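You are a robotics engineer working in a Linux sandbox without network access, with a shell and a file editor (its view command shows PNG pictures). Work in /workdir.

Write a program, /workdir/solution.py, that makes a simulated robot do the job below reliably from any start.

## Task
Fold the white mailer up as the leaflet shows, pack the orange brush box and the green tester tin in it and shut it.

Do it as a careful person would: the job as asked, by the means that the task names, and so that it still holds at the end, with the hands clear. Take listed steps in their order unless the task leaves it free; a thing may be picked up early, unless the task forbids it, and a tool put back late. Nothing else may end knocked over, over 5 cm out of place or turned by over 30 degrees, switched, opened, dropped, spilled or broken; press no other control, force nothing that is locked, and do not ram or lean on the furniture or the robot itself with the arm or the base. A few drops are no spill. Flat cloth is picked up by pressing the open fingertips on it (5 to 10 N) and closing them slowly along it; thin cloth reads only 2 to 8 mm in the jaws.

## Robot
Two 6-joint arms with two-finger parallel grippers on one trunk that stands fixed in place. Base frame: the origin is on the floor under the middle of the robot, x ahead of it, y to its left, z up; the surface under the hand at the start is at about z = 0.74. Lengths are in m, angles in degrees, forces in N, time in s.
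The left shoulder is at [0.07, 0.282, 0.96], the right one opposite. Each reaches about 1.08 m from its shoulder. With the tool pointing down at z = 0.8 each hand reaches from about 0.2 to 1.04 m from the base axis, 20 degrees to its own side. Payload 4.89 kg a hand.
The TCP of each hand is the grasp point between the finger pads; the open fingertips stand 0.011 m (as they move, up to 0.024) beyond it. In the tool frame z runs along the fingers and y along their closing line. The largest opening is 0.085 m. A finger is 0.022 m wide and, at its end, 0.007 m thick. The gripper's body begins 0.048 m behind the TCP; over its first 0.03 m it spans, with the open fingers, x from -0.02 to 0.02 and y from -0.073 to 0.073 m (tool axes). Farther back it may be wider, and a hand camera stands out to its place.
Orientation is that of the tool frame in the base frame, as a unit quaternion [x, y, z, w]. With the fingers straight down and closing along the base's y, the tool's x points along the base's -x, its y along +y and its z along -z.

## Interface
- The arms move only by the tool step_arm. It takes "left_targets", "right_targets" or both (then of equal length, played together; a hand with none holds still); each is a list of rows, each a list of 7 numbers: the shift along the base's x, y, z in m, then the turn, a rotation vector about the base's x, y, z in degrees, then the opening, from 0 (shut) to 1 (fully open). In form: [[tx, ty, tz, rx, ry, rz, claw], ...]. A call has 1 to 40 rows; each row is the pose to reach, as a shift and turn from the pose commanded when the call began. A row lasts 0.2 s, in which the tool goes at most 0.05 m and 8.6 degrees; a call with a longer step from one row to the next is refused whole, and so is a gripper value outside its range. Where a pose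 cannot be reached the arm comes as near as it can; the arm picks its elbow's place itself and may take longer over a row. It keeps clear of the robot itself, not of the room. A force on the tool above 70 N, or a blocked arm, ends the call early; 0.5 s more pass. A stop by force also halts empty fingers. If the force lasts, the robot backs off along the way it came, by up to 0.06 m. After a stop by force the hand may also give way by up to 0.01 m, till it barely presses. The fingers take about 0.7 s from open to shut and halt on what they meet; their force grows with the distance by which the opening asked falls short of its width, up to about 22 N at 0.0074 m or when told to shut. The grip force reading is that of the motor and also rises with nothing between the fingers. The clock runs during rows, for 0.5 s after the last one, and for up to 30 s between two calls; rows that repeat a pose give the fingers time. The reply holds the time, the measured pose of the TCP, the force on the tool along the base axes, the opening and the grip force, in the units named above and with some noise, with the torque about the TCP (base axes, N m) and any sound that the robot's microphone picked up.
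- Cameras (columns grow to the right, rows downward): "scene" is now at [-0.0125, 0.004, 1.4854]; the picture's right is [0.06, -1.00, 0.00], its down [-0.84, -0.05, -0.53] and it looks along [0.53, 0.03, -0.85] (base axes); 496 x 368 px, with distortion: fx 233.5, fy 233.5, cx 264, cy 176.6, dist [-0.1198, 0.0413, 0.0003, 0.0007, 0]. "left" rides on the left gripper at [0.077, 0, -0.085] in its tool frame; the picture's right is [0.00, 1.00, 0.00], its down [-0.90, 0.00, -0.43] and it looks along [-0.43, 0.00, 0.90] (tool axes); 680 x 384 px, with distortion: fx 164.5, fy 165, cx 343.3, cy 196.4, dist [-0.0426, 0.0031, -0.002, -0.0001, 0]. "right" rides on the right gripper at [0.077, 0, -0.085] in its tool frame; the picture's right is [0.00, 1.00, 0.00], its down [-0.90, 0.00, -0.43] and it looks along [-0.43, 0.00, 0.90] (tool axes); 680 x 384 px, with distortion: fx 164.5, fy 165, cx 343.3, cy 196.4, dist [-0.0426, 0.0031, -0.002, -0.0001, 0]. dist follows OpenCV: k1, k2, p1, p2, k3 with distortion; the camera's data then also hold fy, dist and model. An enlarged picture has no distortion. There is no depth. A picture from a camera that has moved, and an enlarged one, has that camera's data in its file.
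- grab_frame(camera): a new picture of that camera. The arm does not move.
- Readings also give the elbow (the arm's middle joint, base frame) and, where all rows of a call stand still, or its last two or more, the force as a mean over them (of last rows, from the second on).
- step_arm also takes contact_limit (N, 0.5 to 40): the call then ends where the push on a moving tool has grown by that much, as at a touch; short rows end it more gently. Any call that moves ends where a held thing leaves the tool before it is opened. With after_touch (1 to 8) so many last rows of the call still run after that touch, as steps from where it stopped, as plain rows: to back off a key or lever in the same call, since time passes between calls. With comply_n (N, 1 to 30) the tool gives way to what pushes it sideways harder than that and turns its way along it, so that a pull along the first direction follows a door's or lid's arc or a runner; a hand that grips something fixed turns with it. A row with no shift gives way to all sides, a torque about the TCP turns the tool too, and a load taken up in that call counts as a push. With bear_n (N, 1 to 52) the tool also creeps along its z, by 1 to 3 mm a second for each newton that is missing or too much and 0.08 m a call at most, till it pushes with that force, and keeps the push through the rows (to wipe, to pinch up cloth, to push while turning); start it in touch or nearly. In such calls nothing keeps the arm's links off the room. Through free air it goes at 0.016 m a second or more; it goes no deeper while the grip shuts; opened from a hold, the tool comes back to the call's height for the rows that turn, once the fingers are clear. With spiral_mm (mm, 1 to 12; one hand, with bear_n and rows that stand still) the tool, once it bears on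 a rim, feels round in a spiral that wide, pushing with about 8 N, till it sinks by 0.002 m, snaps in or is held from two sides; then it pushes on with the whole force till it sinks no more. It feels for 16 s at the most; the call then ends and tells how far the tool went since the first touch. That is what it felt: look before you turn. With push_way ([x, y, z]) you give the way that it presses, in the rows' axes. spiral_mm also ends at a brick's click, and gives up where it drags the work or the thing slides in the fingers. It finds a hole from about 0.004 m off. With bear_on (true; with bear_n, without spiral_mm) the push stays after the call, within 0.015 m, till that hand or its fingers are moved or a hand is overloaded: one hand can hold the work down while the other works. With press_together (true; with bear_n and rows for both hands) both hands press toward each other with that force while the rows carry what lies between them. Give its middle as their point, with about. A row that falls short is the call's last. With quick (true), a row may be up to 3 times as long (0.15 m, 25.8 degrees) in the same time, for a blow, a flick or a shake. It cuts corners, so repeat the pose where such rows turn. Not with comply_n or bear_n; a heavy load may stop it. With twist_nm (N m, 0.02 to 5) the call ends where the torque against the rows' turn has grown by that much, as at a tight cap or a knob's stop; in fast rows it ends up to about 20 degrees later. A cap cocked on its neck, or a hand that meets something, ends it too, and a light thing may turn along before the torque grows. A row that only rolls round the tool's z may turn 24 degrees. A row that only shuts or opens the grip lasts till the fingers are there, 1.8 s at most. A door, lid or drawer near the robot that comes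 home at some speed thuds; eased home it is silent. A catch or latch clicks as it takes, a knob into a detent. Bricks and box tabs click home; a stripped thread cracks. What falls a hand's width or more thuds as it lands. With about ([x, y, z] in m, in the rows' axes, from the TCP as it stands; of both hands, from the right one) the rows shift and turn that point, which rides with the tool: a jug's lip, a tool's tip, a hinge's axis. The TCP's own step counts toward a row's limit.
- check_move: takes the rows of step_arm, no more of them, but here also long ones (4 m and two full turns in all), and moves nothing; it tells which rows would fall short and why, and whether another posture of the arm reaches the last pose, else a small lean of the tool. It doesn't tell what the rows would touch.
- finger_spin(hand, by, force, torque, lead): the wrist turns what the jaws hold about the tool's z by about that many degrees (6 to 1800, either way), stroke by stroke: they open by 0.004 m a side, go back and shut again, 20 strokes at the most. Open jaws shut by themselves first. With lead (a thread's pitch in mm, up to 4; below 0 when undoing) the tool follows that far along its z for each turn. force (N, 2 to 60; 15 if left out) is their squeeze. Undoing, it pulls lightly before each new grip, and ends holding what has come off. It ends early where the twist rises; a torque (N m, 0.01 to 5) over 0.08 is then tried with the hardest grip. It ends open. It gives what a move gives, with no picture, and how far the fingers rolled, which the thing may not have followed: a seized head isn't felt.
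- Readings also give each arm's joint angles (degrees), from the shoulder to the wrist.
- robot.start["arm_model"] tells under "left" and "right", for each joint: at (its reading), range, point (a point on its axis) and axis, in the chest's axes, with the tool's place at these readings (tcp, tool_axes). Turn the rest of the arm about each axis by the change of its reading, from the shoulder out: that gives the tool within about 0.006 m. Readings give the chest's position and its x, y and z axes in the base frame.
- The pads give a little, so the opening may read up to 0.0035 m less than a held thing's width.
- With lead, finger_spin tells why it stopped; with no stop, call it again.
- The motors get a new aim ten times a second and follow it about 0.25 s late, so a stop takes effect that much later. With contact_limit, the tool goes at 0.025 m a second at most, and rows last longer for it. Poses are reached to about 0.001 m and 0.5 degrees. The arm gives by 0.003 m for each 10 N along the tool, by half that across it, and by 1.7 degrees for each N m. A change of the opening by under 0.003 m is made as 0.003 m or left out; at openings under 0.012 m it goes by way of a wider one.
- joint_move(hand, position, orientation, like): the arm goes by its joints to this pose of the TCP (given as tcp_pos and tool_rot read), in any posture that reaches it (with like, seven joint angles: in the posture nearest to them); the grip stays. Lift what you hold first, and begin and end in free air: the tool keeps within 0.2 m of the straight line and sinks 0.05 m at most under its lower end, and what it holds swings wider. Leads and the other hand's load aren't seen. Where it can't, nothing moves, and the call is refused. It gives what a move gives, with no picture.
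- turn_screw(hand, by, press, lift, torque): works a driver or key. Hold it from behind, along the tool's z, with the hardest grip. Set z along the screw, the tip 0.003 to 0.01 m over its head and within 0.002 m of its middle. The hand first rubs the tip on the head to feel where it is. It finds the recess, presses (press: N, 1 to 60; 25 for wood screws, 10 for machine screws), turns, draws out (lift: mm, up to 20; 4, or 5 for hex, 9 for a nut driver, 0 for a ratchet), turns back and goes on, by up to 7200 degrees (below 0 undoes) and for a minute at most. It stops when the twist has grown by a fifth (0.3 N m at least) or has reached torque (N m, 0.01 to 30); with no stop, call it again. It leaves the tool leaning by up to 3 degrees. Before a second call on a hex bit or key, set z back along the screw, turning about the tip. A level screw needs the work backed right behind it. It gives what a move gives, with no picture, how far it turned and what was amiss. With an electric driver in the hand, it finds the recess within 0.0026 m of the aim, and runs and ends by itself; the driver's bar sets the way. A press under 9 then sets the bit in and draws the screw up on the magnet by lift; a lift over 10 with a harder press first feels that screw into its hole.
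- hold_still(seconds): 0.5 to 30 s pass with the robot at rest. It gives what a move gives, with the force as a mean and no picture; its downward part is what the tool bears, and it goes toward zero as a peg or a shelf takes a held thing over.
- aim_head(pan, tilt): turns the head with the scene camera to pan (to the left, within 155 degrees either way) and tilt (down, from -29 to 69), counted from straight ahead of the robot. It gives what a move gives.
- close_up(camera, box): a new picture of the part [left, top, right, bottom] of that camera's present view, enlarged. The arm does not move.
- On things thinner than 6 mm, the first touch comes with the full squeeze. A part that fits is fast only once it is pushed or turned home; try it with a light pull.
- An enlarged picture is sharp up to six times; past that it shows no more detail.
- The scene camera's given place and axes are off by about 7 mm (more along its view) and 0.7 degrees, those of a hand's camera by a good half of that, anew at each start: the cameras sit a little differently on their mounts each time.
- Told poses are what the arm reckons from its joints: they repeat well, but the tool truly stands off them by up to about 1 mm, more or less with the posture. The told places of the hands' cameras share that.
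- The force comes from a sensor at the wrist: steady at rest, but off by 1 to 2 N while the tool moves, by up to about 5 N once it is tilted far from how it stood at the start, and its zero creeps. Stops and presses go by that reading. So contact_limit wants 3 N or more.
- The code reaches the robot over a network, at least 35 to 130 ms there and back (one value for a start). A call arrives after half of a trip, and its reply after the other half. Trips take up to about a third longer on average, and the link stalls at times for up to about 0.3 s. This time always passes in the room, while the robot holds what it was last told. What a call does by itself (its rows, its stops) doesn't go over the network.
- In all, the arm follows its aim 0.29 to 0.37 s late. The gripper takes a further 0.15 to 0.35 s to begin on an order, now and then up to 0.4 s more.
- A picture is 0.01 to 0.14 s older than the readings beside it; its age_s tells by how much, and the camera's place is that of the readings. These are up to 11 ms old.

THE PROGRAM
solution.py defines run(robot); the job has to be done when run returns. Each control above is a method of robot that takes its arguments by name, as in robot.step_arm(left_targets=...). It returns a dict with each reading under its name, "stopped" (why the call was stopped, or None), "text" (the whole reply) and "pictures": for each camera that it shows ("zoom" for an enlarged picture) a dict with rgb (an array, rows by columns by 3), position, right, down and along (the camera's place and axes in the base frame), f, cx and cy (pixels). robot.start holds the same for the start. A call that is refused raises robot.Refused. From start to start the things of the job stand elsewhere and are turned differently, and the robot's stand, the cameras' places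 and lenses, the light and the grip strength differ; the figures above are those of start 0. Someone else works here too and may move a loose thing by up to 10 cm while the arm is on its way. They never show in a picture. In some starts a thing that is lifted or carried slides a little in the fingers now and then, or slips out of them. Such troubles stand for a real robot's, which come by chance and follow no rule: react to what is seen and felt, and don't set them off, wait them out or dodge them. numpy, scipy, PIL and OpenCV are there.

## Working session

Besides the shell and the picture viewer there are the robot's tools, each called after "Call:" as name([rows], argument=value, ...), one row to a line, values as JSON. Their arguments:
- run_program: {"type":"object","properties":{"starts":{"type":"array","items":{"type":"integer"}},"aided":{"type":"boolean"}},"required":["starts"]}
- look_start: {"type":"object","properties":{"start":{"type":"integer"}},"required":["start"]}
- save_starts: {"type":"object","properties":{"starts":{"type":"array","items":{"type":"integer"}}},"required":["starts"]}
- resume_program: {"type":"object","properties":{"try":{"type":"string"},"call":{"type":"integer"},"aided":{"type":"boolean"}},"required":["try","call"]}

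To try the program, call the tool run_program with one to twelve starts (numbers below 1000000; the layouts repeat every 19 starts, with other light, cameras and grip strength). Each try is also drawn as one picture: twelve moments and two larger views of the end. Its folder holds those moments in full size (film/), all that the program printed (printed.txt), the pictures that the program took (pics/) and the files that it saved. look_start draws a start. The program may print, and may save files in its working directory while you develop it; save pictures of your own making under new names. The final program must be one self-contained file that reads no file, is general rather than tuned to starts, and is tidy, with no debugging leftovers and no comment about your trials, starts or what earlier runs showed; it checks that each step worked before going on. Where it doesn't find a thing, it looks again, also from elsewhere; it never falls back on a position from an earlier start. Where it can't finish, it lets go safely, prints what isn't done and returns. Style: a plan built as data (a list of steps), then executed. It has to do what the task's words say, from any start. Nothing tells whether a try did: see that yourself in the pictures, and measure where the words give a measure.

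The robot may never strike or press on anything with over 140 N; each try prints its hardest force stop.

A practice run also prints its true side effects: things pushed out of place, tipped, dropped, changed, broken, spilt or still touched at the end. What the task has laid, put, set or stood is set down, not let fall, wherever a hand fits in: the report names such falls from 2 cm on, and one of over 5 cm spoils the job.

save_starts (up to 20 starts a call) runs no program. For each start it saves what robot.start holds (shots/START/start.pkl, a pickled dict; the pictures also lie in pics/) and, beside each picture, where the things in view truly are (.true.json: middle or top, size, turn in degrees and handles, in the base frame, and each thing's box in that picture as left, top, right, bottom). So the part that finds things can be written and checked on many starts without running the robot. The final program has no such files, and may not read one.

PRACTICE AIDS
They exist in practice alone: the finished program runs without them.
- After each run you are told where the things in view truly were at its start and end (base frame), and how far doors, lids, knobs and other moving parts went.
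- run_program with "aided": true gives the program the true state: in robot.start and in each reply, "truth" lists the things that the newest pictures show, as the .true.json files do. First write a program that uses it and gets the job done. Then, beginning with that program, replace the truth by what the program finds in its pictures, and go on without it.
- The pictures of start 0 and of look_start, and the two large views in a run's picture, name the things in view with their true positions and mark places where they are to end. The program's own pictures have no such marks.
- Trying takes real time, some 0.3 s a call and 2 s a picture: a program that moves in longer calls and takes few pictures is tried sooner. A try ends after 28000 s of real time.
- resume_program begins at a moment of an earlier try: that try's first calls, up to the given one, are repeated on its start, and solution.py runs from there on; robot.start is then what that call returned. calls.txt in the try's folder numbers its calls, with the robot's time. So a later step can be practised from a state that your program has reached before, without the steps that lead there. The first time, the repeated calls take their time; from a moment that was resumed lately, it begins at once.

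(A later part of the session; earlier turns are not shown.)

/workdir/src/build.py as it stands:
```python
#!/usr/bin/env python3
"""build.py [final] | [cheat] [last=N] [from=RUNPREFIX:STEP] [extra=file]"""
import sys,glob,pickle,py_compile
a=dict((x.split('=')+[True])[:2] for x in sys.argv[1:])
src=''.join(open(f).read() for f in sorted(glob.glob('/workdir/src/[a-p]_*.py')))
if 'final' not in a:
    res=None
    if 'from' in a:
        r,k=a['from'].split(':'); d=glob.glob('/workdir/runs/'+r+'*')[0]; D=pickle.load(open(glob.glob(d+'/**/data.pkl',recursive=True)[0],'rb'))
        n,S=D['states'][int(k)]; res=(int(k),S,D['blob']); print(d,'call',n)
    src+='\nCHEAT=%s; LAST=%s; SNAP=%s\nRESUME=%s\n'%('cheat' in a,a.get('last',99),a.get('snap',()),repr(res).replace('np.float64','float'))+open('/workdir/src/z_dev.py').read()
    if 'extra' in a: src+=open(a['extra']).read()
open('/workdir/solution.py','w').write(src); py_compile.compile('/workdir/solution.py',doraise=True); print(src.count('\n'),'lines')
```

```bash
cd /workdir/src; cat f_table.py g_poses.py h_layout.py i_eyes.py
```

```text
# ---------------------------------------------------------------- room on the table

FLAT_RIM = RIM_POINTS[RIM_CUT][::2]


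def signed_distance(mask, cell):
    """Distance from the masked cells; below 0 inside them."""
    return cell * (ndimage.distance_transform_edt(~mask) - ndimage.distance_transform_edt(mask))


class Table:
    """A map of the table top around the flat blank: how far each cell is from things and edges."""

    def __init__(self, view, blank, things):
        self.top = top = TopView(np.array([520, -40, blank.origin[2]]), 560, 4)
        colours, shown = top.draw(view, view.rgb)
        ours = panel_at(blank.from_base(top.points)) >= 0
        for thing, frame in things.items():
            foot = frame.to_base(thing.outline)
            lid = view.eye + (foot - view.eye) * (1 + 1.3 * thing.height / (view.eye[2] - frame.origin[2]))
            ours |= self.hull(np.vstack([foot, lid]))
        beside = signed_distance(ours, top.cell)
        logs = cv2.GaussianBlur(np.log(colours + 6), (0, 0), 0.8)
        wood = self.bare_wood(logs, shown, beside)
        self.on_table, far = self.bounds(logs, wood, shown & (beside > 14), blank.origin)
        blocked = far | ndimage.binary_erosion(self.on_table, iterations=3, border_value=1) & ~wood & (beside > 14)
        pieces, count = ndimage.label(ndimage.binary_opening(blocked, np.ones((5, 5))))
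        sizes = ndimage.sum_labels(blocked, pieces, np.arange(count + 1))
        self.to_things = signed_distance((pieces > 0) & (sizes[pieces] > 60), top.cell)
        self.to_edge = -signed_distance(self.on_table, top.cell)

    def hull(self, points):
        mask = np.zeros(self.top.points.shape[:2], np.uint8)
        cv2.fillConvexPoly(mask, cv2.convexHull(np.round(self.top.cells(points)[:, ::-1]).astype(np.int32)), 1)
        return mask > 0

    def room(self, shapes):
        """How far each cell is from these convex shapes."""
        return signed_distance(np.any([self.hull(shape) for shape in shapes], 0), self.top.cell)

    @staticmethod
    def bare_wood(logs, shown, beside):
        """The cells that look like the wood by the blank and join it without a sharp edge between."""
        tones = np.dstack([logs[..., 1], logs[..., 0] - logs[..., 1], logs[..., 2] - logs[..., 1]])
        ring = (beside > 12) & (beside < 36) & shown
        off = tones - np.median(tones[ring], 0)
        steep = np.linalg.norm([np.gradient(logs[..., i], axis=axis) for i in range(3) for axis in (0, 1)], axis=0)
        alike = (off[..., 0] > -0.7) & (off[..., 0] < 0.4) & (np.abs(off[..., 1]) < 0.1) & (np.abs(off[..., 2]) < 0.13)
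        smooth = alike & shown & (steep < max(0.06, 3 * np.median(steep[ring])))
        pieces, count = ndimage.label(ndimage.binary_opening(smooth, np.ones((4, 4))))
        votes = np.bincount(pieces[ring & (np.abs(off[..., 0]) < 0.12)], minlength=count + 1)
        return ndimage.binary_dilation((pieces > 0) & (votes[pieces] > 0.02 * ring.sum()))

    def bounds(self, logs, wood, usable, middle):
        """The cells within the table's left and near edges, and those beyond its far side."""
        top = self.top
        out, along = np.arange(60, 520, 4.0), np.arange(-420, 420, 4.0)

        def edge_lengths(heading):
            normal, side = rot(Z, heading).T[:2]
            line = middle + out[:, None, None] * normal + along[:, None] * side
            inner, outer = (sample(logs, top.cells(line + shift * normal)[..., ::-1]) for shift in (-7, 7))
            step = np.clip((np.linalg.norm(inner - outer, axis=-1) - 0.1) / 0.15, 0, 1)
            step = step * top.read(wood, line - 16 * normal) * top.read(usable, line + 7 * normal)
            return 4 * ndimage.grey_opening(ndimage.uniform_filter1d(step, 3), (1, 32)).sum(1)

        lengths = {heading: edge_lengths(heading) for heading in range(65, 245)}
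        square = max(range(65, 155), key=lambda left: lengths[left].max() ** 2 + lengths[left + 90].max() ** 2)
        offsets = top.points - middle
        within = np.ones(wood.shape, bool)
        for heading in (square, square + 90):
            if lengths[heading].max() > 120:
                first = np.argmax(lengths[heading] > 0.6 * lengths[heading].max())
                within &= offsets @ rot(Z, heading)[:, 0] < out[first + lengths[heading][first:first + 5].argmax()]
        far = np.zeros(wood.shape, bool)
        for heading in (square - 90, square - 180):
            if abs(heading) < 65:
                depth = offsets @ rot(Z, heading)[:, 0]
                far |= depth > np.percentile(depth[wood & within], 99.7)
        return within, far

    def clearance(self, points):
        """Room between points and whatever stands on the table; tall things lean back like the leaflet."""
        return self.top.read(self.to_things, points) + 0.45 * (points[..., 2] - self.top.corner[2])

    def support(self, points):
        return self.top.read(self.to_edge, points)



# ---------------------------------------------------------------- poses at the mailer (of the right hand)

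FRONT_CREASE, BACK_CREASE = np.array([0, -53.5, 0.8]), np.array([0, 53.5, 0.8])
LID_CREASE = np.array([0, 51.5, 54])
INNER_FINGER = 1


def touching(axes, opening, point, normal, finger=0):
    """The pose whose fingertip lies against the face through point; finger is its side along the tool's y."""
    profile = [(9, 0, 0), (9, 7, 0), (11, 0, 2), (11, 7, 2), (7.5, 12.5, 7)]
    corners = np.array([[face * x, side * (opening / 2 + y), -z] for x, y, z in profile for face in (-1, 1)
                        for side in ((finger,) if finger else (-1, 1))]) @ axes.T
    pad = axes[:, 1] * finger * opening / 2
    return Pose(point - pad + normal * (CARD / 2 - ((corners - pad) @ normal).min()), axes, opening)


def on_card(u, v, axes, opening):
    """The pose whose fingertips rest on card that lies flat."""
    return Pose([u, v, CARD + 11 * abs(axes[2, 0]) + (opening / 2 + 7) * abs(axes[2, 1])], axes, opening)


FLOOR_HOLD = on_card(5, 28, rot(Z, 60) @ tool(35, 0, 0), 50)
MIDDLE_HOLD = on_card(0, -8, tool(0, -12), 70)
SIDE_HOLD = on_card(170, 0, tool(30, 0, 0), 60)
FRONT_EDGE = Pose([25, -120.7, 0], tool())
LID_WEDGE = Pose([45, 232, 12.5], rot(Z, 18) @ tool(61, 0, 180))
SIDE_WEDGE = Pose([176, -3, 8.5], tool(50))
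WALL_SEAT = Pose([83, -5, 58.5], tool(0, -12))
BACKSTOP = touching(rot(Z, 16) @ tool(60), 0, np.array([10, 52, 32]), V)
LID_PRESS = Pose([0, -30, 54], tool(), 60)
BEHIND_BRUSH = Pose([0, 28, 9], tool(0, -20), 50)
LOOK_INSIDE = Pose([0, -30, 95], tool(0, 0, 0), 40)
LOOK_AT_LID = Pose([150, 45, 110], tool(35), FULL_OPENING)


def front_grip(angle, boxed=False):
    """Astride the front wall as it stands at that angle; boxed, between the side walls."""
    pose = Pose([25, -53.5, 25], tool(15, 0, 0), 24) if boxed else Pose([35, -53.5, 22], tool(25, 0, 0), 30)
    return pose.turned(U, 90 - angle, FRONT_CREASE)


def lid_grip(angle, height=130):
    return Pose([55, 53.5, height], tool(45, 0, 0), 44).turned(U, angle - 90, BACK_CREASE)


def lid_push(angle):
    """Behind the lid's far end, with the back wall at that angle."""
    along, inward = rot(U, angle).T[1:]
    gap = 10 * abs(cos(angle)) + 7.5 * sin(angle) + 14 * max(0, cos(angle))
    behind = Pose(BACK_CREASE + 48 * U + 178 * along - gap * inward - Z, tool(55, 0, 180))
    return Pose(behind.tip, behind.toward(LID_WEDGE, np.interp(angle, [20, 75], [1, 0])).axes)


def ear_push(end, angle):
    """Outside the front ear (end -1) or the back ear (end 1), folded in by that angle."""
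    along, outward = np.array([cos(angle), -end * sin(angle), 0]), np.array([sin(angle), end * cos(angle), 0])
    dodge = np.interp(angle, [60, 147], [0, 1]) * (end > 0)
    hinge = np.array([83.4, end * 54.3, 11 + 1.5 * dodge])
    return touching(tool(40, -20 * dodge), 0, hinge + np.interp(angle, [30, 80], [38, 34]) * along, outward)


def side_push(angle, opening=0):
    """Under the side panels as they rise, still in one plane, to that angle."""
    along, inward = rot(V, -angle).T[::2]
    return touching(tool(50, -np.interp(angle, [30, 90], [0, 10])), opening,
                    np.array([85.8, -3, 0.8]) + 92 * along, -inward, INNER_FINGER)


def side_roll(angle):
    """One finger turns the inner wall over by that angle while the other backs the outer wall."""
    inward, along = rot(V, -angle).T[::2] * [[-1], [1]]
    point = (np.array([85.8, -3, 54.8]) + 4.8 * rot(V, -angle / 2)[:, 2]
             + np.interp(angle, [90, 150], [33, 44]) * along)
    lean = np.interp(angle, [30, 90, 125], [50, 30, 0])
    shut = touching(tool(lean, -10), 0, point, -inward, INNER_FINGER)
    opening = (87 - shut.tip[0]) / cos(lean) if angle >= 90 else 45
    return touching(shut.axes, opening, point, -inward, INNER_FINGER)


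def wing_push(angle):
    """Outside the wing of the upright lid, folded in by that angle."""
    along, outward = np.array([cos(angle), -sin(angle), 0]), np.array([sin(angle), cos(angle), 0])
    axes = rot(Z, np.interp(angle, [0, 60, 150, 175], [12, 0, -35, -45])) @ tool(np.interp(angle, [120, 175], [50, 57]))
    return touching(axes, 0, np.array([77.5, 54, 90]) + 30 * along, outward)


def flap_push(angle):
    """Behind the flap of the upright lid, folded in by that angle."""
    outward, along = rot(U, angle).T[1:]
    return touching(tool(40, np.interp(angle, [0, 60], [15, 0])), 0, np.array([25, 53.5, 158.5]) + 34 * along, outward)


def flap_tuck(lid, flap):
    """The near finger on the flap, with lid and flap at these angles; late in the way, the far one lies on the lid."""
    outward, along = rot(U, lid + flap).T[1:]
    point = LID_CREASE + 104.5 * rot(U, lid)[:, 2] + 33 * along
    return touching(tool(0, min(-12, 48 - lid), 0), 48, point, outward, 1)


def lid_lower(lid, lean, opening):
    """The far finger on the lid at that angle, the near one clear of the flap."""
    outward, along = rot(U, lid).T[1:]
    return touching(tool(0, lean, 0), opening, LID_CREASE + 55 * along, outward, -1)


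def thing_grip(thing):
    """The hand on a thing, in the frame that it has in the mailer."""
    return Pose([0, 0, 7], tool(0, -15), 80) if thing is TIN else Pose([0, 0, 6], tool(0, 0, 0), 62)


# ---------------------------------------------------------------- where to work

def hand_balls(pose):
    """Middles and radii of balls that cover the hand and its wrist."""
    pad = pose.opening / 2
    balls = np.array([[0, side * y, -back, radius] for side in (-1, 1)
                      for y, back, radius in ((pad + 4, 10, 13), (pad + 12, 50, 22), (38, 95, 30))]
                     + [[80, 0, -128, 30], [-40, 0, -128, 25], [0, 0, -175, 42], [0, 0, -262, 65]])
    return pose.tip + balls[:, :3] @ pose.axes.T, balls[:, 3]


def lack(margins, wanted):
    """The cost of the least of these margins; it grows steeply as that falls below what is wanted."""
    return np.maximum(wanted - margins.min(-1), 0) ** 2


def between(start, end, share):
    return Frame(*(start.place + share * (end.place - start.place)), start.origin[2])


def rectangle(half_width, near, far):
    return np.array([[u, v, 0] for u in (-half_width, half_width) for v in (near, far)])


def both_hands(*poses):
    return [(hand, pose.of(hand)) for hand in HANDS for pose in poses]


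FLAT_WORK = [("left", pose.of("left")) for pose in (LID_WEDGE, LID_WEDGE.by(u=85, v=22), lid_push(100))]
FLAT_WORK += [("right", front_grip(85)), ("right", MIDDLE_HOLD)]
BOX_WORK = both_hands(SIDE_WEDGE.by(u=32), side_push(60), side_roll(150), ear_push(-1, -25), ear_push(1, 150),
                      lid_grip(85).back(110), wing_push(-25), wing_push(172), flap_push(-25))
BOX_WORK += [("left", pose.of("left")) for pose in (lid_push(45), lid_push(150), BACKSTOP.by(u=80, v=25))]
BOX_WORK += [("right", SIDE_HOLD), ("right", flap_tuck(62, 108))]


class Layout:
    """Chooses where the mailer is to be while its lid lies flat and once that is up, and where things can wait."""

    def __init__(self, table, blank, arm_model):
        self.table, self.blank = table, blank
        self.shoulders = {hand: 1000 * np.array(arm_model[hand]["point"][0][:2]) for hand in HANDS}
        points = table.top.points[::2, ::2].reshape(-1, 1, 3)
        self.origins = points[(table.support(points) > 20) & (table.clearance(points) > 20)][:, None]
        self.spots, self.least = {}, {}
        for stage in ("box", "flat"):
            self.least[stage], self.spots[stage] = self.cheapest(partial(self.spot_cost, stage), range(-115, -49, 5))

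    def cheapest(self, cost, yaws):
        """The least cost and its frame; cost is given frames that hold all origins at once."""
        best = []
        for yaw in yaws:
            many = Frame(0, 0, yaw, 0)
            many.origin = self.origins
            costs = cost(many)
            best.append((costs.min(), *self.origins[costs.argmin(), 0, :2], yaw))
        return min(best)[0], Frame(*min(best)[1:], self.blank.origin[2])

    def reach_margins(self, frame, hand, pose):
        """How far the pose is from too near, from too far and from the robot's own body."""
        tcp, wrist = np.moveaxis(frame.to_base([pose.tcp, pose.tcp - 242 * pose.axes[:, 2]]), -2, 0)
        stretch = np.linalg.norm(wrist[..., :2] - self.shoulders[hand], axis=-1)
        return np.stack([stretch - 275, 790 - stretch, tcp[..., 0] - (175 if pose.axes[2, 2] < -0.99 else 225)], -1)

    def work_cost(self, frame, work):
        middles, radii = (np.concatenate(part) for part in zip(*(hand_balls(pose) for _, pose in work)))
        reach = np.concatenate([self.reach_margins(frame, hand, pose) for hand, pose in work], -1)
        return lack(self.table.clearance(frame.to_base(middles)) - radii, 20) + lack(reach, 25)

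    @staticmethod
    def distance(frame, other):
        return np.linalg.norm(frame.to_base([0 * Z])[..., 0, :] - other.origin, axis=-1)

    def spot_cost(self, stage, frame):
        if stage == "flat":
            work, outline, feet = FLAT_WORK, FLAT_RIM, [[-70, -50, 0], [-70, 100, 0], [90, -50, 0], [197, -20, 0], [197, 48, 0]]
            liking = 0.1 * self.distance(frame, self.spots["box"]) + 0.02 * (frame.yaw + 90) ** 2
        else:
            work, outline, feet = BOX_WORK, rectangle(200, -55, 55), [[-90, -60, 0], [-90, 60, 0], [197, -48, 0], [197, 48, 0]]
            liking = 0.4 * self.distance(frame, Frame(480, 0, -90, self.blank.origin[2])) + 0.2 * (frame.yaw + 90) ** 2
        return (liking + self.work_cost(frame, work) + lack(self.table.support(frame.to_base(feet)), 15)
                + lack(self.table.clearance(frame.to_base(outline)), 15))

    def accepts(self, stage, frame):
        """Whether the mailer can stay where it is for this stage; if so, that becomes its spot."""
        if self.spot_cost(stage, frame) > self.least[stage] + 15 and gap_between(frame, self.spots[stage]) > 8:
            return False
        self.spots[stage] = frame
        return True

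    def carry_path(self, start, stage):
        """Frames along which the mailer comes to its spot without brushing anything."""
        end, outline = self.spots[stage], FLAT_RIM if stage == "flat" else rectangle(200, -55, 55)
        count = math.ceil(max(abs(end.yaw - start.yaw) / 12, np.linalg.norm(end.origin - start.origin) / 50))
        path = []
        for straight in (between(start, end, i / count) for i in range(1, count)):
            path.append(self.cheapest(lambda frame: (
                lack(self.table.clearance(frame.to_base(outline)), 10) + self.distance(frame, straight)
                + lack(self.table.support(frame.to_base(rectangle(45, -25, 60))), 15)), [straight.yaw])[1])
        return path + [end]

    def swept(self, mailer, stage):
        """Convex shapes that cover all that the mailer and the hands will yet pass over."""
        flat, box = self.spots["flat"] if stage == "flat" else mailer, self.spots["box"]
        shapes = [box.to_base(rectangle(245, -50, 50)), box.to_base(rectangle(150, -85, 200))]
        shapes += [frame.to_base(rectangle(205, -65, 65)) for frame in (flat, *self.carry_path(flat, "box"))]
        if stage == "flat":
            shapes += [frame.to_base(FLAT_RIM) for frame in (mailer, *self.carry_path(mailer, "flat"))]
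            shapes += [flat.to_base(rectangle(150, 190, 255)), mailer.to_base(rectangle(50, -140, 0))]
        return shapes

    @staticmethod
    def camera_turn(frame, hand, grip):
        """How far the hand's camera is turned from the way that suits the wrist best."""
        camera = frame.axes @ grip.axes[:, 0]
        return abs(wrap(math.degrees(math.atan2(camera[1], camera[0])) - 180 - 25 * SIDE[hand]))

    def grip_cost(self, frame, hand, grip):
        crossing = SIDE[hand] * frame.to_base([grip.tip])[..., 1]
        return (self.work_cost(frame, [(hand, grip)]) + (self.camera_turn(frame, hand, grip) / 30) ** 4
                + lack(200 - crossing, 25) + 0.05 * crossing[..., 0])

    def best_grip(self, thing, frame, hand, in_the_way):
        """The cost and the pose, in the thing's frame, of this hand's easiest way to take it."""
        choices = []
        for turn in range(0, 360, 30 if thing is TIN else 180):
            grip = thing_grip(thing).of(hand).turned(Z, turn, 0 * Z)
            middles, radii = hand_balls(grip)
            gaps = np.linalg.norm(frame.to_base(middles)[:, None] - in_the_way, axis=-1).min(1) - radii
            choices.append((self.grip_cost(frame, hand, grip) + lack(gaps, 15), turn, grip))
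        return min(choices)[::2]

    def parking(self, thing, frame, hand, grip, room):
        """The cost of the nearest frame out of the way to which that grip can take the thing, and that frame."""
        def cost(spot):
            outline = spot.to_base(thing.outline)
            return (self.grip_cost(spot, hand, grip) + self.distance(spot, frame)
                    + 4 * (lack(self.table.top.read(room, outline), 22) + lack(self.table.support(outline), 18)
                           + lack(self.table.clearance(outline), 20)))

        return self.cheapest(cost, frame.yaw + np.array([0] if thing is TIN else range(-90, 91, 15)))


# ---------------------------------------------------------------- looking

TABLE_HEIGHT = 740


class Eyes:
    """Takes pictures, corrected for how each camera sits on its mount."""

    def __init__(self, robot):
        self.robot, self.scene = robot, None
        self.fixes = {camera: np.zeros(6) for camera in ("scene", *HANDS)}

    def view(self, camera):
        view = View(self.robot.grab_frame(camera=camera)["pictures"][camera], self.fixes[camera])
        if camera == "scene":
            self.scene = view
        return view

    def aim(self, pan, tilt):
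        self.robot.aim_head(pan=pan, tilt=tilt)
        return self.view("scene")

    def zoom(self, points, margin):
        """The part of the head's view that shows these points, with that margin around them."""
        size = np.array(self.scene.rgb.shape[1::-1])
        pixels = np.clip(self.scene.project(points), 0, size)
        half = np.ptp(pixels, axis=0) / 2 + margin * self.scene.scale(points.mean(0))
        half = size * min(0.5, (half / size).max())
        middle = np.clip((pixels.min(0) + pixels.max(0)) / 2, half, size - half)
        box = [int(round(edge)) for edge in (*(middle - half), *(middle + half))]
        return View(self.robot.close_up(camera="scene", box=box)["pictures"]["zoom"], self.fixes["scene"])
```

```bash
cd /workdir/src; cat j_job.py
```

```text
# ---------------------------------------------------------------- the job

class Job:
    """What the robot knows of the mailer and the things, and the skills that it works them with."""

    def __init__(self, robot):
        self.robot, self.arms, self.eyes = robot, Arms(robot, TABLE_HEIGHT), Eyes(robot)
        self.mailer, self.angles, self.things, self.packed = None, {}, {}, set()
        self.layout = None

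    # ---- finding

    def survey(self):
        """Find the blank, feel the table's height, set the cameras right and map the table."""
        for hand in HANDS:
            self.arms.rest(hand)
        self.mailer = self.find_blank()
        self.things = {thing: self.find(thing) for thing in (BRUSH, TIN)}
        self.mailer = Frame(*self.mailer.place, self.feel_table())
        self.set_cameras()
        self.things = {thing: self.find(thing) for thing in self.things}
        self.layout = Layout(Table(self.eyes.view("scene"), self.mailer, self.things), self.mailer,
                             self.robot.start["arm_model"])

    def find_blank(self):
        middle = Frame(470, -40, -90, TABLE_HEIGHT)
        for pan, tilt in ((0, 56), (20, 50), (-20, 50), (0, 64)):
            view = self.eyes.aim(pan, tilt)
            blank = find_mailer(view, whiteness(view, middle.origin), middle, {}, 340, 180)
            view = self.eyes.zoom(blank.to_base(FLAT_RIM), 50)
            white = whiteness(view, blank.to_base(60 * V))
            blank = find_mailer(view, white, blank, {}, 20, 3)
            if np.mean(edge_support(view, white, blank, {}, 4)[RIM_CUT] > 0) > 0.55:
                return blank
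        raise Trouble("the white mailer is nowhere to be seen")

    def feel_table(self):
        """The table's height, from a touch on the blank where no thing lies."""
        places = self.mailer.to_base([[0, 0, 0], [0, 80, 0], [0, 160, 0]])
        place = max(places, key=lambda place: min(
            130, *(np.linalg.norm(place - frame.origin) for frame in self.things.values())))
        hand = "left" if place[1] > 0 else "right"
        self.arms.frame = Frame(*place[:2], -90, place[2])
        touch = Pose(0 * Z, tool())
        self.arms.come(hand, touch.by(z=35))
        if not self.arms.move(hand, touch.by(z=-30), step=2, contact_limit=3):
            raise Trouble("no table is felt under the blank")
        self.arms.bear(hand, 3, -Z)
        height = self.arms.measured(hand).tip[2] - CARD
        self.arms.rest(hand)
        return height

    def set_cameras(self):
        views = [("scene", self.eyes.zoom(self.mailer.to_base(FLAT_RIM), 50))]
        x, y, z = self.mailer.to_base(60 * V)
        self.arms.frame = Frame(np.clip(x, 400, 560), np.clip(y, -50, 50), -90, z)
        for hand in HANDS:
            for u, height, camera in ((150, 150, -90), (0, 110, -20), (-100, 150, -90), (0, 110, -160)):
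                pose = Pose([u, 0, height], tool(camera=camera), FULL_OPENING).of(hand)
                (self.arms.come if u > 0 else self.arms.travel)(hand, pose)
                views.append((hand, self.eyes.view(hand)))
            self.arms.rest(hand)
        views.append(("scene", self.eyes.zoom(self.mailer.to_base(FLAT_RIM), 50)))
        mailer, fixes, agreement = calibrate(views, self.mailer)
        if agreement < 0.9:
            raise Trouble("the pictures of the blank do not agree")
        self.mailer, self.eyes.fixes = mailer, fixes

    def sights(self, thing):
        """Views in which to seek a thing, each with the point to seek around and how far."""
        height = self.mailer.origin[2]
        if thing in self.things:
            known = self.things[thing].origin
            yield self.eyes.zoom(known[None], 150), known, 120
        yield self.eyes.view("scene"), np.array([520, -40, height]), 480
        for x, y in ((420, 160), (420, -240), (660, 160), (660, -240)):
            yield self.eyes.zoom(np.array([[x, y, height]]), 200), np.array([x, y, height]), 250
        for hand in HANDS:
            for x in (420, 600):
                self.arms.frame = Frame(x, -200 * SIDE[hand], -90, height)
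                self.arms.come(hand, Pose(TRAVEL_HEIGHT * Z, tool(), FULL_OPENING))
                view, below = self.eyes.view(hand), self.arms.frame.origin
                self.arms.rest(hand)
                yield view, below, 280

    def find(self, thing):
        for view, around, reach in self.sights(thing):
            frame = find_thing(view, thing, around, reach)
            if frame:
                return frame
        raise Trouble(f"the {thing.name} is nowhere to be seen")

    def card_points(self, unfolded=()):
        """Points all over the mailer as it is folded now, or with these panels laid open."""
        turns, shifts = fold({**self.angles, **dict.fromkeys(unfolded, 0)})
        flat = np.array([[u, v, 0] for u in range(-195, 196, 15) for v in range(-105, 260, 15)])
        owner = np.concatenate([panel_at(flat), RIM_PANEL])
        points = np.einsum("nij,nj->ni", turns[owner], np.vstack([flat, RIM_POINTS])) + shifts[owner]
        return self.mailer.to_base(points[owner >= 0])

    def look(self, *doubtful):
        """Bring the mailer's place and folds up to date; gives how far it has moved."""
        before, seen = self.mailer, 1
        for _ in range(4):
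            margin, reach, turn = (40, 110, 30) if seen > 0.55 else (400, 320, 180)
            view = self.eyes.zoom(np.vstack([self.card_points(), self.card_points(doubtful)]), margin)
            frame, angles, seen = read_mailer(view, self.mailer, self.angles, doubtful, reach, turn)
            if seen > 0.55:
                settled = margin == 40 and gap_between(self.mailer, frame) < 20
                self.mailer, self.angles, self.arms.frame = frame, angles, frame
                if settled:
                    return gap_between(before, frame)
        raise Trouble("the mailer does not look as it should")

    def view_from(self, hand, pose):
        self.arms.come(hand, pose.of(hand))
        view = self.eyes.view(hand)
        self.arms.rest(hand)
        return view

    # ---- checking

    def is_folded(self, wanted):
        """Whether these panels stand at least at these angles."""
        self.look(*wanted)
        return all(self.angles[name] >= least for name, least in wanted.items())

    def is_locked(self, hand):
        return self.is_folded({f"{hand} outer": 84}) and self.angles[f"{hand} inner"] > 80

    def is_packed(self, thing):
        self.look()
        frame = find_thing(self.view_from("right", LOOK_INSIDE), thing, self.mailer.to_base(CARD * Z), 75)
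        self.packed.discard(thing)
        if not frame or (np.abs(self.mailer.from_base(frame.origin)[:2]) > (70, 45)).any():
            return False
        self.things[thing] = frame
        self.packed.add(thing)
        v = self.mailer.from_base(frame.to_base(thing.outline))[:, 1]
        return v.max() < -7 if thing is BRUSH else v.min() > -35

    def is_shut(self, least):
        """From the head, a lid that has sprung up looks much like a shut one, so a hand looks from the side."""
        self.look("lid")
        view = self.view_from("right", LOOK_AT_LID)
        self.angles = seek_fold(view, whiteness(view, self.mailer.origin), self.mailer, self.angles, "lid")
        return self.angles["lid"] >= least

    # ---- the things

    def pick_up(self, thing, hand, grip):
        arms, expected = self.arms, self.things[thing]
        arms.frame = expected
        arms.come(hand, grip.by(z=40))
        seen = find_thing(self.eyes.view(hand), thing, expected.origin, 40)
        if not seen:
            raise Trouble(f"the {thing.name} is no longer where it was")
        turn = 0 if thing is TIN else wrap(seen.yaw - expected.yaw, 180)
        arms.frame = self.things[thing] = Frame(*seen.origin[:2], expected.yaw + turn, seen.origin[2])
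        arms.travel(hand, grip.by(z=35), grip.by(z=16))
        if arms.move(hand, grip, step=4, contact_limit=5):
            raise Trouble(f"the fingers met something beside the {thing.name}")
        arms.grasp(hand, thing.width - 7, thing.width - 5, thing.width + 3)
        arms.move(hand, arms.at(hand).by(z=25), step=10)
        return grip.opened(thing.width - 7)

    def set_down(self, hand, pose, opening):
        """Lower what the hand holds to that pose, till it stands, and let go."""
        self.arms.move(hand, pose.by(z=14), step=10)
        self.arms.move(hand, pose.by(z=-4), step=2, contact_limit=3)
        self.arms.release(hand, opening)

    def obstacles(self, thing):
        others = [frame.to_base(other.outline + other.height * Z) for other, frame in self.things.items()
                  if other is not thing]
        return np.vstack([self.card_points(), *others])

    def park(self, thing, shapes):
        """Take the thing off these shapes."""
        layout, frame = self.layout, self.things[thing]
        shapes = shapes + [other_frame.to_base(rectangle(other.length / 2 + 25, -other.width / 2 - 25, other.width / 2 + 25))
                           for other, other_frame in self.things.items() if other is not thing]
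        choices = []
        for hand in HANDS:
            taking, grip = layout.best_grip(thing, frame, hand, self.obstacles(thing))
            setting, spot = layout.parking(thing, frame, hand, grip, layout.table.room(shapes))
            choices.append((taking + setting, hand, grip, spot))
        _, hand, grip, spot = min(choices)
        card = self.card_points()
        way = np.linspace(frame.origin, spot.origin, 20)
        crossed = np.linalg.norm((card[:, None] - way)[..., :2], axis=-1).min(1) < thing.length / 2 + 25
        held = self.pick_up(thing, hand, grip)
        lifted = held.by(z=25 + (card[crossed, 2] - frame.origin[2]).max(initial=0))
        self.arms.move(hand, lifted, step=20)
        self.arms.frame = self.things[thing] = spot
        self.arms.move(hand, lifted, step=15, turn=5)
        self.set_down(hand, held, thing.width + 22)
        self.arms.rest(hand)

    def clear_way(self, stage):
        shapes = self.layout.swept(self.mailer, stage)
        room = self.layout.table.room(shapes)
        for thing in self.things.keys() - self.packed:
            self.things[thing] = self.find(thing)
        for thing in (BRUSH, TIN):
            if thing not in self.packed and self.layout.table.top.read(room, self.things[thing].to_base(thing.outline)).min() < 5:
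                self.park(thing, shapes)
        self.arms.frame = self.mailer

    def put_in(self, thing, v, opening):
        """Lay the thing on the mailer's floor at that v."""
        arms = self.arms
        frame = self.things[thing] = self.things[thing] if thing in self.packed else self.find(thing)
        choices = [(*self.layout.best_grip(thing, frame, hand, self.obstacles(thing)), hand) for hand in HANDS]
        _, grip, hand = min(choices, key=lambda choice: choice[0])
        held = self.pick_up(thing, hand, grip)
        arms.frame = self.mailer
        lifted, laid = arms.at(hand), thing_grip(thing).of(hand).opened(held.opening).by(v=v, z=CARD)
        if thing not in self.packed:
            side = math.copysign(1, lifted.tip[0])
            beside = laid.by(u=side * (110 + thing.length / 2), v=-8)
            arms.move(hand, lifted.by(u=side * max(0, 190 - side * lifted.tip[0])), beside.by(u=side * 45, z=25), step=20, turn=6)
            self.look()
            arms.move(hand, beside.by(u=side * 20, z=25), beside.by(z=66), laid.by(v=-8, z=66), step=15)
        arms.move(hand, laid.by(z=55), step=10)
        carried = self.mailer.to_base([0, v, CARD + 55])
        seen = find_thing(self.eyes.view(hand), thing, carried, 25)
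        if seen:
            laid = laid.by(*self.mailer.axes.T @ (carried - seen.origin) * (1, thing is TIN, 0))
        arms.move(hand, laid.by(z=55), step=10)
        self.set_down(hand, laid, opening)
        self.packed.add(thing)
        arms.move(hand, arms.at(hand).by(v=-5, z=50), arms.at(hand).by(v=-35, z=90), step=15)
        arms.rest(hand)

    def pack_brush(self):
        """The fingers fit in only around the middle, so the brush box is laid there and pushed forward."""
        if BRUSH not in self.packed or self.mailer.from_base(self.things[BRUSH].to_base(BRUSH.outline))[:, 1].max() > 14:
            self.put_in(BRUSH, -11, 40)
        self.approach("right", BEHIND_BRUSH.by(v=-60, z=90))
        self.follow("right", BEHIND_BRUSH.by(v=-10, z=60), BEHIND_BRUSH.by(z=16), step=15)
        if self.follow("right", BEHIND_BRUSH, step=4, contact_limit=4):
            raise Trouble("the fingers do not get behind the brush box")
        self.follow("right", BEHIND_BRUSH.by(v=-25), step=3)
        self.follow("right", BEHIND_BRUSH.by(v=-18), BEHIND_BRUSH.by(v=-45, z=90), step=15)
        self.arms.rest("right")

    def pack_tin(self):
        self.put_in(TIN, 20, 66)

    # ---- holding and moving the mailer

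    def withdraw(self, hand, u=0, v=0, z=0):
        """Step away, u counted toward the hand's own side, and go to rest."""
        self.arms.move(hand, self.arms.at(hand).by(SIDE[hand] * u, v, z), step=15)
        self.arms.rest(hand)

    def approach(self, hand, *path):
        """Come close to the mailer and make sure that it is still there."""
        self.arms.come(hand, *(pose.of(hand) for pose in path))
        if self.look() > 8:
            raise Trouble("the mailer has been moved")

    def follow(self, hand, *path, **options):
        return self.arms.move(hand, *(pose.of(hand) for pose in path), **options)

    def hold_down(self, hand, pose, force):
        self.approach(hand, pose.by(z=25))
        self.follow(hand, pose.by(z=3), step=8)
        self.arms.bear(hand, force, -Z, bear_on=True)

    def pinch(self, hand, pose):
        self.follow(hand, pose, step=15)
        self.arms.grasp(hand, 0, CARD / 2, 3 * CARD)
        return pose.opened(0)

    def grip_front(self, hand):
        boxed = self.angles.get(f"{hand} outer", 0) > 80
        pose = front_grip(self.angles["front"], boxed)
        self.approach(hand, pose.by(u=100, v=-40, z=110), pose.by(v=-8, z=70), pose.by(z=45))
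        return self.pinch(hand, pose)

    def release_front(self, hand):
        self.arms.release(hand, 26)
        self.arms.move(hand, self.arms.at(hand).by(z=45), self.arms.at(hand).by(v=-25, z=65), step=15)
        self.withdraw(hand, u=100, v=-10, z=30)

    def grip_lid(self, hand, height=130):
        pose = lid_grip(self.angles["back"], height)
        self.approach(hand, pose.back(110))
        self.pinch(hand, pose)
        self.tilt_lid(hand, 90, height)

    def tilt_lid(self, hand, angle, height=130):
        self.follow(hand, lid_grip(angle, height).opened(0), step=4, turn=2)

    def release_lid(self, hand):
        self.arms.release(hand, 44)
        self.arms.move(hand, self.arms.at(hand).back(110), step=15)
        self.arms.rest(hand)

    def carry_mailer(self, stage):
        """Take the mailer by its front wall toward its spot, a quarter turn at a time."""
        path = [self.mailer, *self.layout.carry_path(self.mailer, stage)[:9]]
        hand = min(HANDS, key=lambda hand: sum(self.layout.grip_cost(frame, hand, front_grip(85).of(hand)) for frame in path))
        grip = self.grip_front(hand).of(hand)
        lifted = [self.mailer.pose_from_base(frame.pose_to_base(grip.by(z=2))) for frame in [self.mailer, *path[1:]]]
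        self.arms.move(hand, *lifted, lifted[-1].by(z=-2), step=10, turn=3)
        self.arms.frame = self.mailer = path[-1]
        self.release_front(hand)

    def prepare(self, stage):
        """See to it that nothing is in the way and, while it has a wall to be held by, that the mailer is at its spot."""
        for _ in range(5):
            self.look()
            if not stage:
                return
            fixed = self.angles.get("front", 0) < 60 or self.angles.get("lid", 0) > 20
            placed = self.layout.accepts(stage, self.mailer) or fixed
            self.clear_way(stage)
            if placed:
                return
            self.carry_mailer(stage)
        raise Trouble("the mailer does not come to its place")

    # ---- folding

    def raise_front(self):
        """Ride a fingertip up the front wall's edge, then push the wall over far enough to stay up."""
        arms, cost = self.arms, partial(self.layout.grip_cost, self.mailer)
        hand = min(HANDS, key=lambda hand: cost(hand, FRONT_EDGE.of(hand)) + cost(OTHER[hand], FLOOR_HOLD.of(OTHER[hand]))
                   + SIDE[hand] * (self.mailer.axes @ FRONT_EDGE.tip)[1])
        self.hold_down(OTHER[hand], FLOOR_HOLD, 35)
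        angle = self.angles.get("front", 0)
        arms.come(hand, FRONT_EDGE.by(v=-3, z=12).of(hand))
        if angle < 8:
            self.follow(hand, FRONT_EDGE.by(z=4), step=8)
            self.follow(hand, FRONT_EDGE.by(z=-4), step=1, contact_limit=3)
            arms.bear(hand, 4, V, *[arms.at(hand).by(z=0.3)] * 7)
            arms.bear(hand, 11, V)
            self.ride_edge(hand, 0, 30, 11)
            arms.move(hand, arms.at(hand).by(v=-14))
            self.follow(hand, FRONT_EDGE.by(v=-3, z=12), step=8)
            angle = 11.5
        self.follow(hand, FRONT_EDGE.by(v=52 - 53 * cos(angle), z=np.clip(53 * sin(angle) - 9, 1.5, 28)), step=8)
        if angle < 40:
            arms.bear(hand, 4, V)
            self.ride_edge(hand, angle, 46, 5)
        self.follow(hand, *(Pose([25, v, z], tool()) for v, z in ((-60, 28), (-34, 28), (-27.5, 24))), step=4)
        arms.wait(10)
        self.follow(hand, Pose([25, -34, 30], tool()), Pose([25, -85, 45], tool()), step=10)
        self.withdraw(hand, v=-10, z=30)
        self.withdraw(OTHER[hand], z=25)
        self.angles.update({"front": 85, "left front ear": -7, "right front ear": -7})

    def ride_edge(self, hand, start, end, force):
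        here = self.arms.at(hand)
        self.arms.bear(hand, force, V, *(here.by(v=53 * (cos(start) - cos(angle)), z=53 * (sin(angle) - sin(start)))
                                         for angle in np.arange(start + 2.3, end, 2.3)))

    def lift_lid(self):
        """Tip the mailer by its front wall, get the other hand under the lid and swing that up."""
        grip = self.grip_front("right")
        self.arms.come("left", LID_WEDGE.by(u=95, v=25, z=50).of("left"))
        self.follow("right", grip.turned(V, 17, 197 * U), step=4, turn=2)
        self.follow("left", LID_WEDGE.by(u=85, v=22), LID_WEDGE, step=10)
        self.follow("right", grip, step=4, turn=2)
        self.arms.release("right", 26)
        self.follow("right", grip.opened(26).by(z=50), MIDDLE_HOLD.by(z=75), MIDDLE_HOLD.by(z=25), step=20)
        self.follow("right", MIDDLE_HOLD.by(z=3), step=8)
        self.arms.bear("right", 20, -Z, bear_on=True)
        self.bend_back(15, 100)
        self.withdraw("right", v=-15, z=75)

    def stand_back(self):
        self.hold_down("right", SIDE_HOLD, 25)
        start = max(self.angles["back"] - 10, 15)
        self.arms.come("left", lid_push(start).by(u=130).of("left"), lid_push(start).of("left"))
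        self.bend_back(start, 150)
        self.withdraw("right", z=25)

    def bend_back(self, start, end):
        """Push the lid over to that angle; the back wall springs back by a good two fifths."""
        self.follow("left", *map(lid_push, [*np.arange(start, end, 15), end]), step=8)
        self.arms.wait(10)
        self.angles["back"] = 0.57 * end
        self.follow("left", *map(lid_push, np.linspace(end, self.angles["back"] - 20, 7)), step=15)
        self.withdraw("left", u=130)

    def fold_ears(self, hand):
        self.grip_front(OTHER[hand])
        self.arms.come(hand, ear_push(-1, -25).by(u=35, z=10).of(hand))
        for end, name in ((-1, "front"), (1, "back")):
            self.follow(hand, ear_push(end, -25).by(u=35, z=5), ear_push(end, -25), step=20)
            self.follow(hand, *(ear_push(end, angle) for angle in range(0, 151, 15)), step=6)
            self.arms.wait(6)
            self.follow(hand, *(ear_push(end, angle) for angle in range(135, 59, -15)), ear_push(end, 60).by(u=45, z=5), step=10)
            self.angles[f"{hand} {name} ear"] = 86
        self.withdraw(hand, u=30, z=30)
        self.release_front(OTHER[hand])

    def fold_side(self, hand):
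        """Stand the side up, roll its inner wall over the ears and press its two tabs home."""
        arms, other, clicks = self.arms, OTHER[hand], self.arms.clicks
        self.grip_lid(other)
        if self.angles.get(f"{hand} inner", 0) < 40:
            self.raise_side(hand)
            self.follow(hand, *map(side_roll, range(15, 91, 15)), step=3, turn=3)
        else:
            arms.come(hand, side_roll(90).by(u=50, z=40).of(hand))
            self.follow(hand, side_roll(90).by(u=50, z=-4), side_roll(90).by(u=15, z=-4), side_roll(90), step=5)
        self.follow(hand, *map(side_roll, (100, 110, 120, 135, 150, 160)), step=3, turn=3)
        pinch = side_roll(180)
        pinch = Pose([83.4, *pinch.tip[1:]], pinch.axes)
        self.follow(hand, side_roll(170), pinch.opened(8), *[pinch] * 7, step=2)
        self.follow(hand, *[pinch.opened(35)] * 4, pinch.opened(35).by(z=60))
        self.angles.update({f"{hand} outer": 90, f"{hand} top": 90, f"{hand} inner": 90, "back": 89, "front": 89})
        if arms.clicks < clicks + 2:
            self.follow(hand, WALL_SEAT.by(z=25), WALL_SEAT.by(z=2), step=15)
        for force in (5, 10, 15):
            if arms.clicks < clicks + 2:
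                arms.bear(hand, force, -Z)
        arms.move(hand, arms.at(hand).at_height(90))
        self.withdraw(hand, u=100, v=-35, z=30)
        self.release_lid(other)

    def raise_side(self, hand):
        """Tip the mailer by its lid to get a finger under the side, and stand that up."""
        other = OTHER[hand]
        pivot = 86 if self.angles.get(f"{other} outer", 0) > 80 else 197
        self.arms.come(hand, SIDE_WEDGE.by(u=49, z=32).of(hand))
        upright = lid_grip(90).opened(0)
        self.follow(other, upright.turned(V, math.degrees(36 / (197 + pivot)), pivot * U), step=4, turn=2)
        self.follow(hand, SIDE_WEDGE.by(u=34), SIDE_WEDGE, step=10)
        self.follow(other, upright, step=4, turn=2)
        self.tilt_lid(other, 78)
        self.follow(hand, *(side_push(angle, 45 * (angle > 60)) for angle in range(15, 91, 15)), step=6)
        self.tilt_lid(other, 90)

    def fold_flap(self):
        self.grip_lid("left", 112)
        self.arms.come("right", flap_push(-25).by(u=60, z=45), flap_push(-25))
        self.follow("right", *map(flap_push, range(0, 106, 15)), step=5)
        self.arms.wait(6)
        self.follow("right", *map(flap_push, range(90, 29, -15)), step=10)
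        self.withdraw("right", u=130, z=20)
        self.release_lid("left")
        self.angles["flap"] = 58

    def fold_wing(self, hand):
        self.grip_front(OTHER[hand])
        self.arms.come(hand, wing_push(-25).by(u=70, z=30).of(hand), wing_push(-25).of(hand))
        self.follow(hand, *map(wing_push, [*range(0, 170, 15), 172]), step=5)
        self.arms.wait(6)
        self.follow(hand, *map(wing_push, range(165, 59, -15)), step=10)
        self.withdraw(hand, u=100, z=40)
        self.release_front(OTHER[hand])
        self.angles[f"{hand} wing"] = 90

    def tuck_lid(self):
        """Draw the lid down by its flap, so that the flap slips in behind the front wall."""
        self.approach("left", BACKSTOP.by(u=120, v=35, z=40))
        self.follow("left", BACKSTOP.by(v=15), step=20)
        self.follow("left", BACKSTOP, step=5)
        lid, flap = max(self.angles.get("lid", 0), 0), self.angles["flap"]
        start = flap_tuck(lid, flap - 12)
        self.arms.come("right", start.by(z=40), start)
        self.follow("right", *(flap_tuck(max(lid - 2, np.interp(angle, [65, 76, 85, 97, 108, 112], [0, 15, 30, 45, 55, 60])), angle)
                               for angle in range(64, 113, 4)), step=4)
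        self.follow("right", flap_tuck(64, 112), flap_tuck(68, 112), step=3)
        self.follow("right", lid_lower(69, -10, 58), lid_lower(71, 0, 68), step=2, turn=2)
        self.follow("right", *(lid_lower(angle, 0, 68) for angle in (75, 80, 85, 89)), step=2)
        self.arms.wait(6)
        self.withdraw("right", z=40)
        self.follow("left", BACKSTOP.by(v=20))
        self.withdraw("left", u=120, v=10, z=60)
        self.angles.update({"lid": 87, "flap": 93})

    def press_lid(self):
        self.approach("right", LID_PRESS.by(z=25))
        self.follow("right", LID_PRESS.by(z=8), LID_PRESS.by(z=-1.5), LID_PRESS, step=2)
        self.arms.wait(6)
        self.withdraw("right", z=40)
        self.angles.update({"lid": 90, "flap": 90})

    # ---- when a step goes wrong

    def let_go(self):
        """Set down or release whatever is held, and take both hands away."""
        arms = self.arms
        loads, arms.loads = arms.loads, {}
        for hand in HANDS:
            arms.adopt(hand)
        for hand in sorted(HANDS, key=lambda hand: hand in loads):
            if hand in loads and arms.opening(hand) > 15:
                arms.move(hand, arms.at(hand).at_height(4), step=4, contact_limit=3)
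            if hand in loads:
                arms.release(hand, min(FULL_OPENING, arms.opening(hand) + 14))
            if arms.at(hand).tip[2] < TRAVEL_HEIGHT - 5:
                arms.move(hand, arms.at(hand).back(90), step=10)
            arms.rest(hand)
```

```bash
cd /workdir/src; cat k_run.py; ls ../runs | tail -5; ls ../runs/$(ls ../runs | tail -1)
```

```text
# ---------------------------------------------------------------- the plan

Step = namedtuple("Step", "name stage act done")
ATTEMPTS = 4


def make_plan(job):
    """The steps in the leaflet's order. Stage tells at which spot the mailer has to be, if any."""
    def folded(wanted):
        return partial(job.is_folded, wanted)

    return [
        Step("find the mailer and the things", None, job.survey, lambda: job.layout is not None),
        Step("raise the front wall", "flat", job.raise_front, folded({"front": 72})),
        Step("lift the lid", "flat", job.lift_lid, folded({"back": 35})),
        Step("stand the back wall up", "box", job.stand_back, folded({"back": 74})),
        *(Step(f"fold in the {hand} ears", "box", partial(job.fold_ears, hand),
               folded({f"{hand} front ear": 72, f"{hand} back ear": 72})) for hand in HANDS),
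        *(Step(f"fold the {hand} side wall over the ears", "box", partial(job.fold_side, hand),
               partial(job.is_locked, hand)) for hand in HANDS),
        Step("pack the brush box", None, job.pack_brush, partial(job.is_packed, BRUSH)),
        Step("pack the tester tin", None, job.pack_tin, partial(job.is_packed, TIN)),
        Step("fold the flap", "box", job.fold_flap, folded({"flap": 45})),
        *(Step(f"fold in the {hand} wing", "box", partial(job.fold_wing, hand), folded({f"{hand} wing": 87}))
          for hand in HANDS),
        Step("tuck the lid in", "box", job.tuck_lid, partial(job.is_shut, 78)),
        Step("press the lid shut", None, job.press_lid, partial(job.is_shut, 86)),
    ]


def attempt(job, name, action):
    """Gives what the action gives; where it runs into trouble, the hands are freed."""
    try:
        return action()
    except (Trouble, job.robot.Refused) as trouble:
        print(f"{name}: {trouble}")
    for _ in range(3):
        try:
            return job.let_go()
        except (Trouble, job.robot.Refused) as trouble:
            print(f"letting go: {trouble}")


def carry_out(job, step):
    def act():
        if job.layout:
            job.prepare(step.stage)
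        step.act()

    for _ in range(ATTEMPTS):
        attempt(job, step.name, act)
        if attempt(job, step.name, step.done):
            return True
    return False


def run(robot):
    job = Job(robot)
    plan = make_plan(job)
    for number, step in enumerate(plan):
        if not carry_out(job, step):
            print("Not done:", "; ".join(step.name for step in plan[number:]))
            return
    print("The mailer is folded, packed and shut.")
052_start0
053_start0
054_start0
055_start0
056_start0
calls.txt
data.pkl
film
film.png
pics
printed.txt
solution.py
```

```bash
cd /workdir/src; ./build.py
```

```text
1804 lines
```

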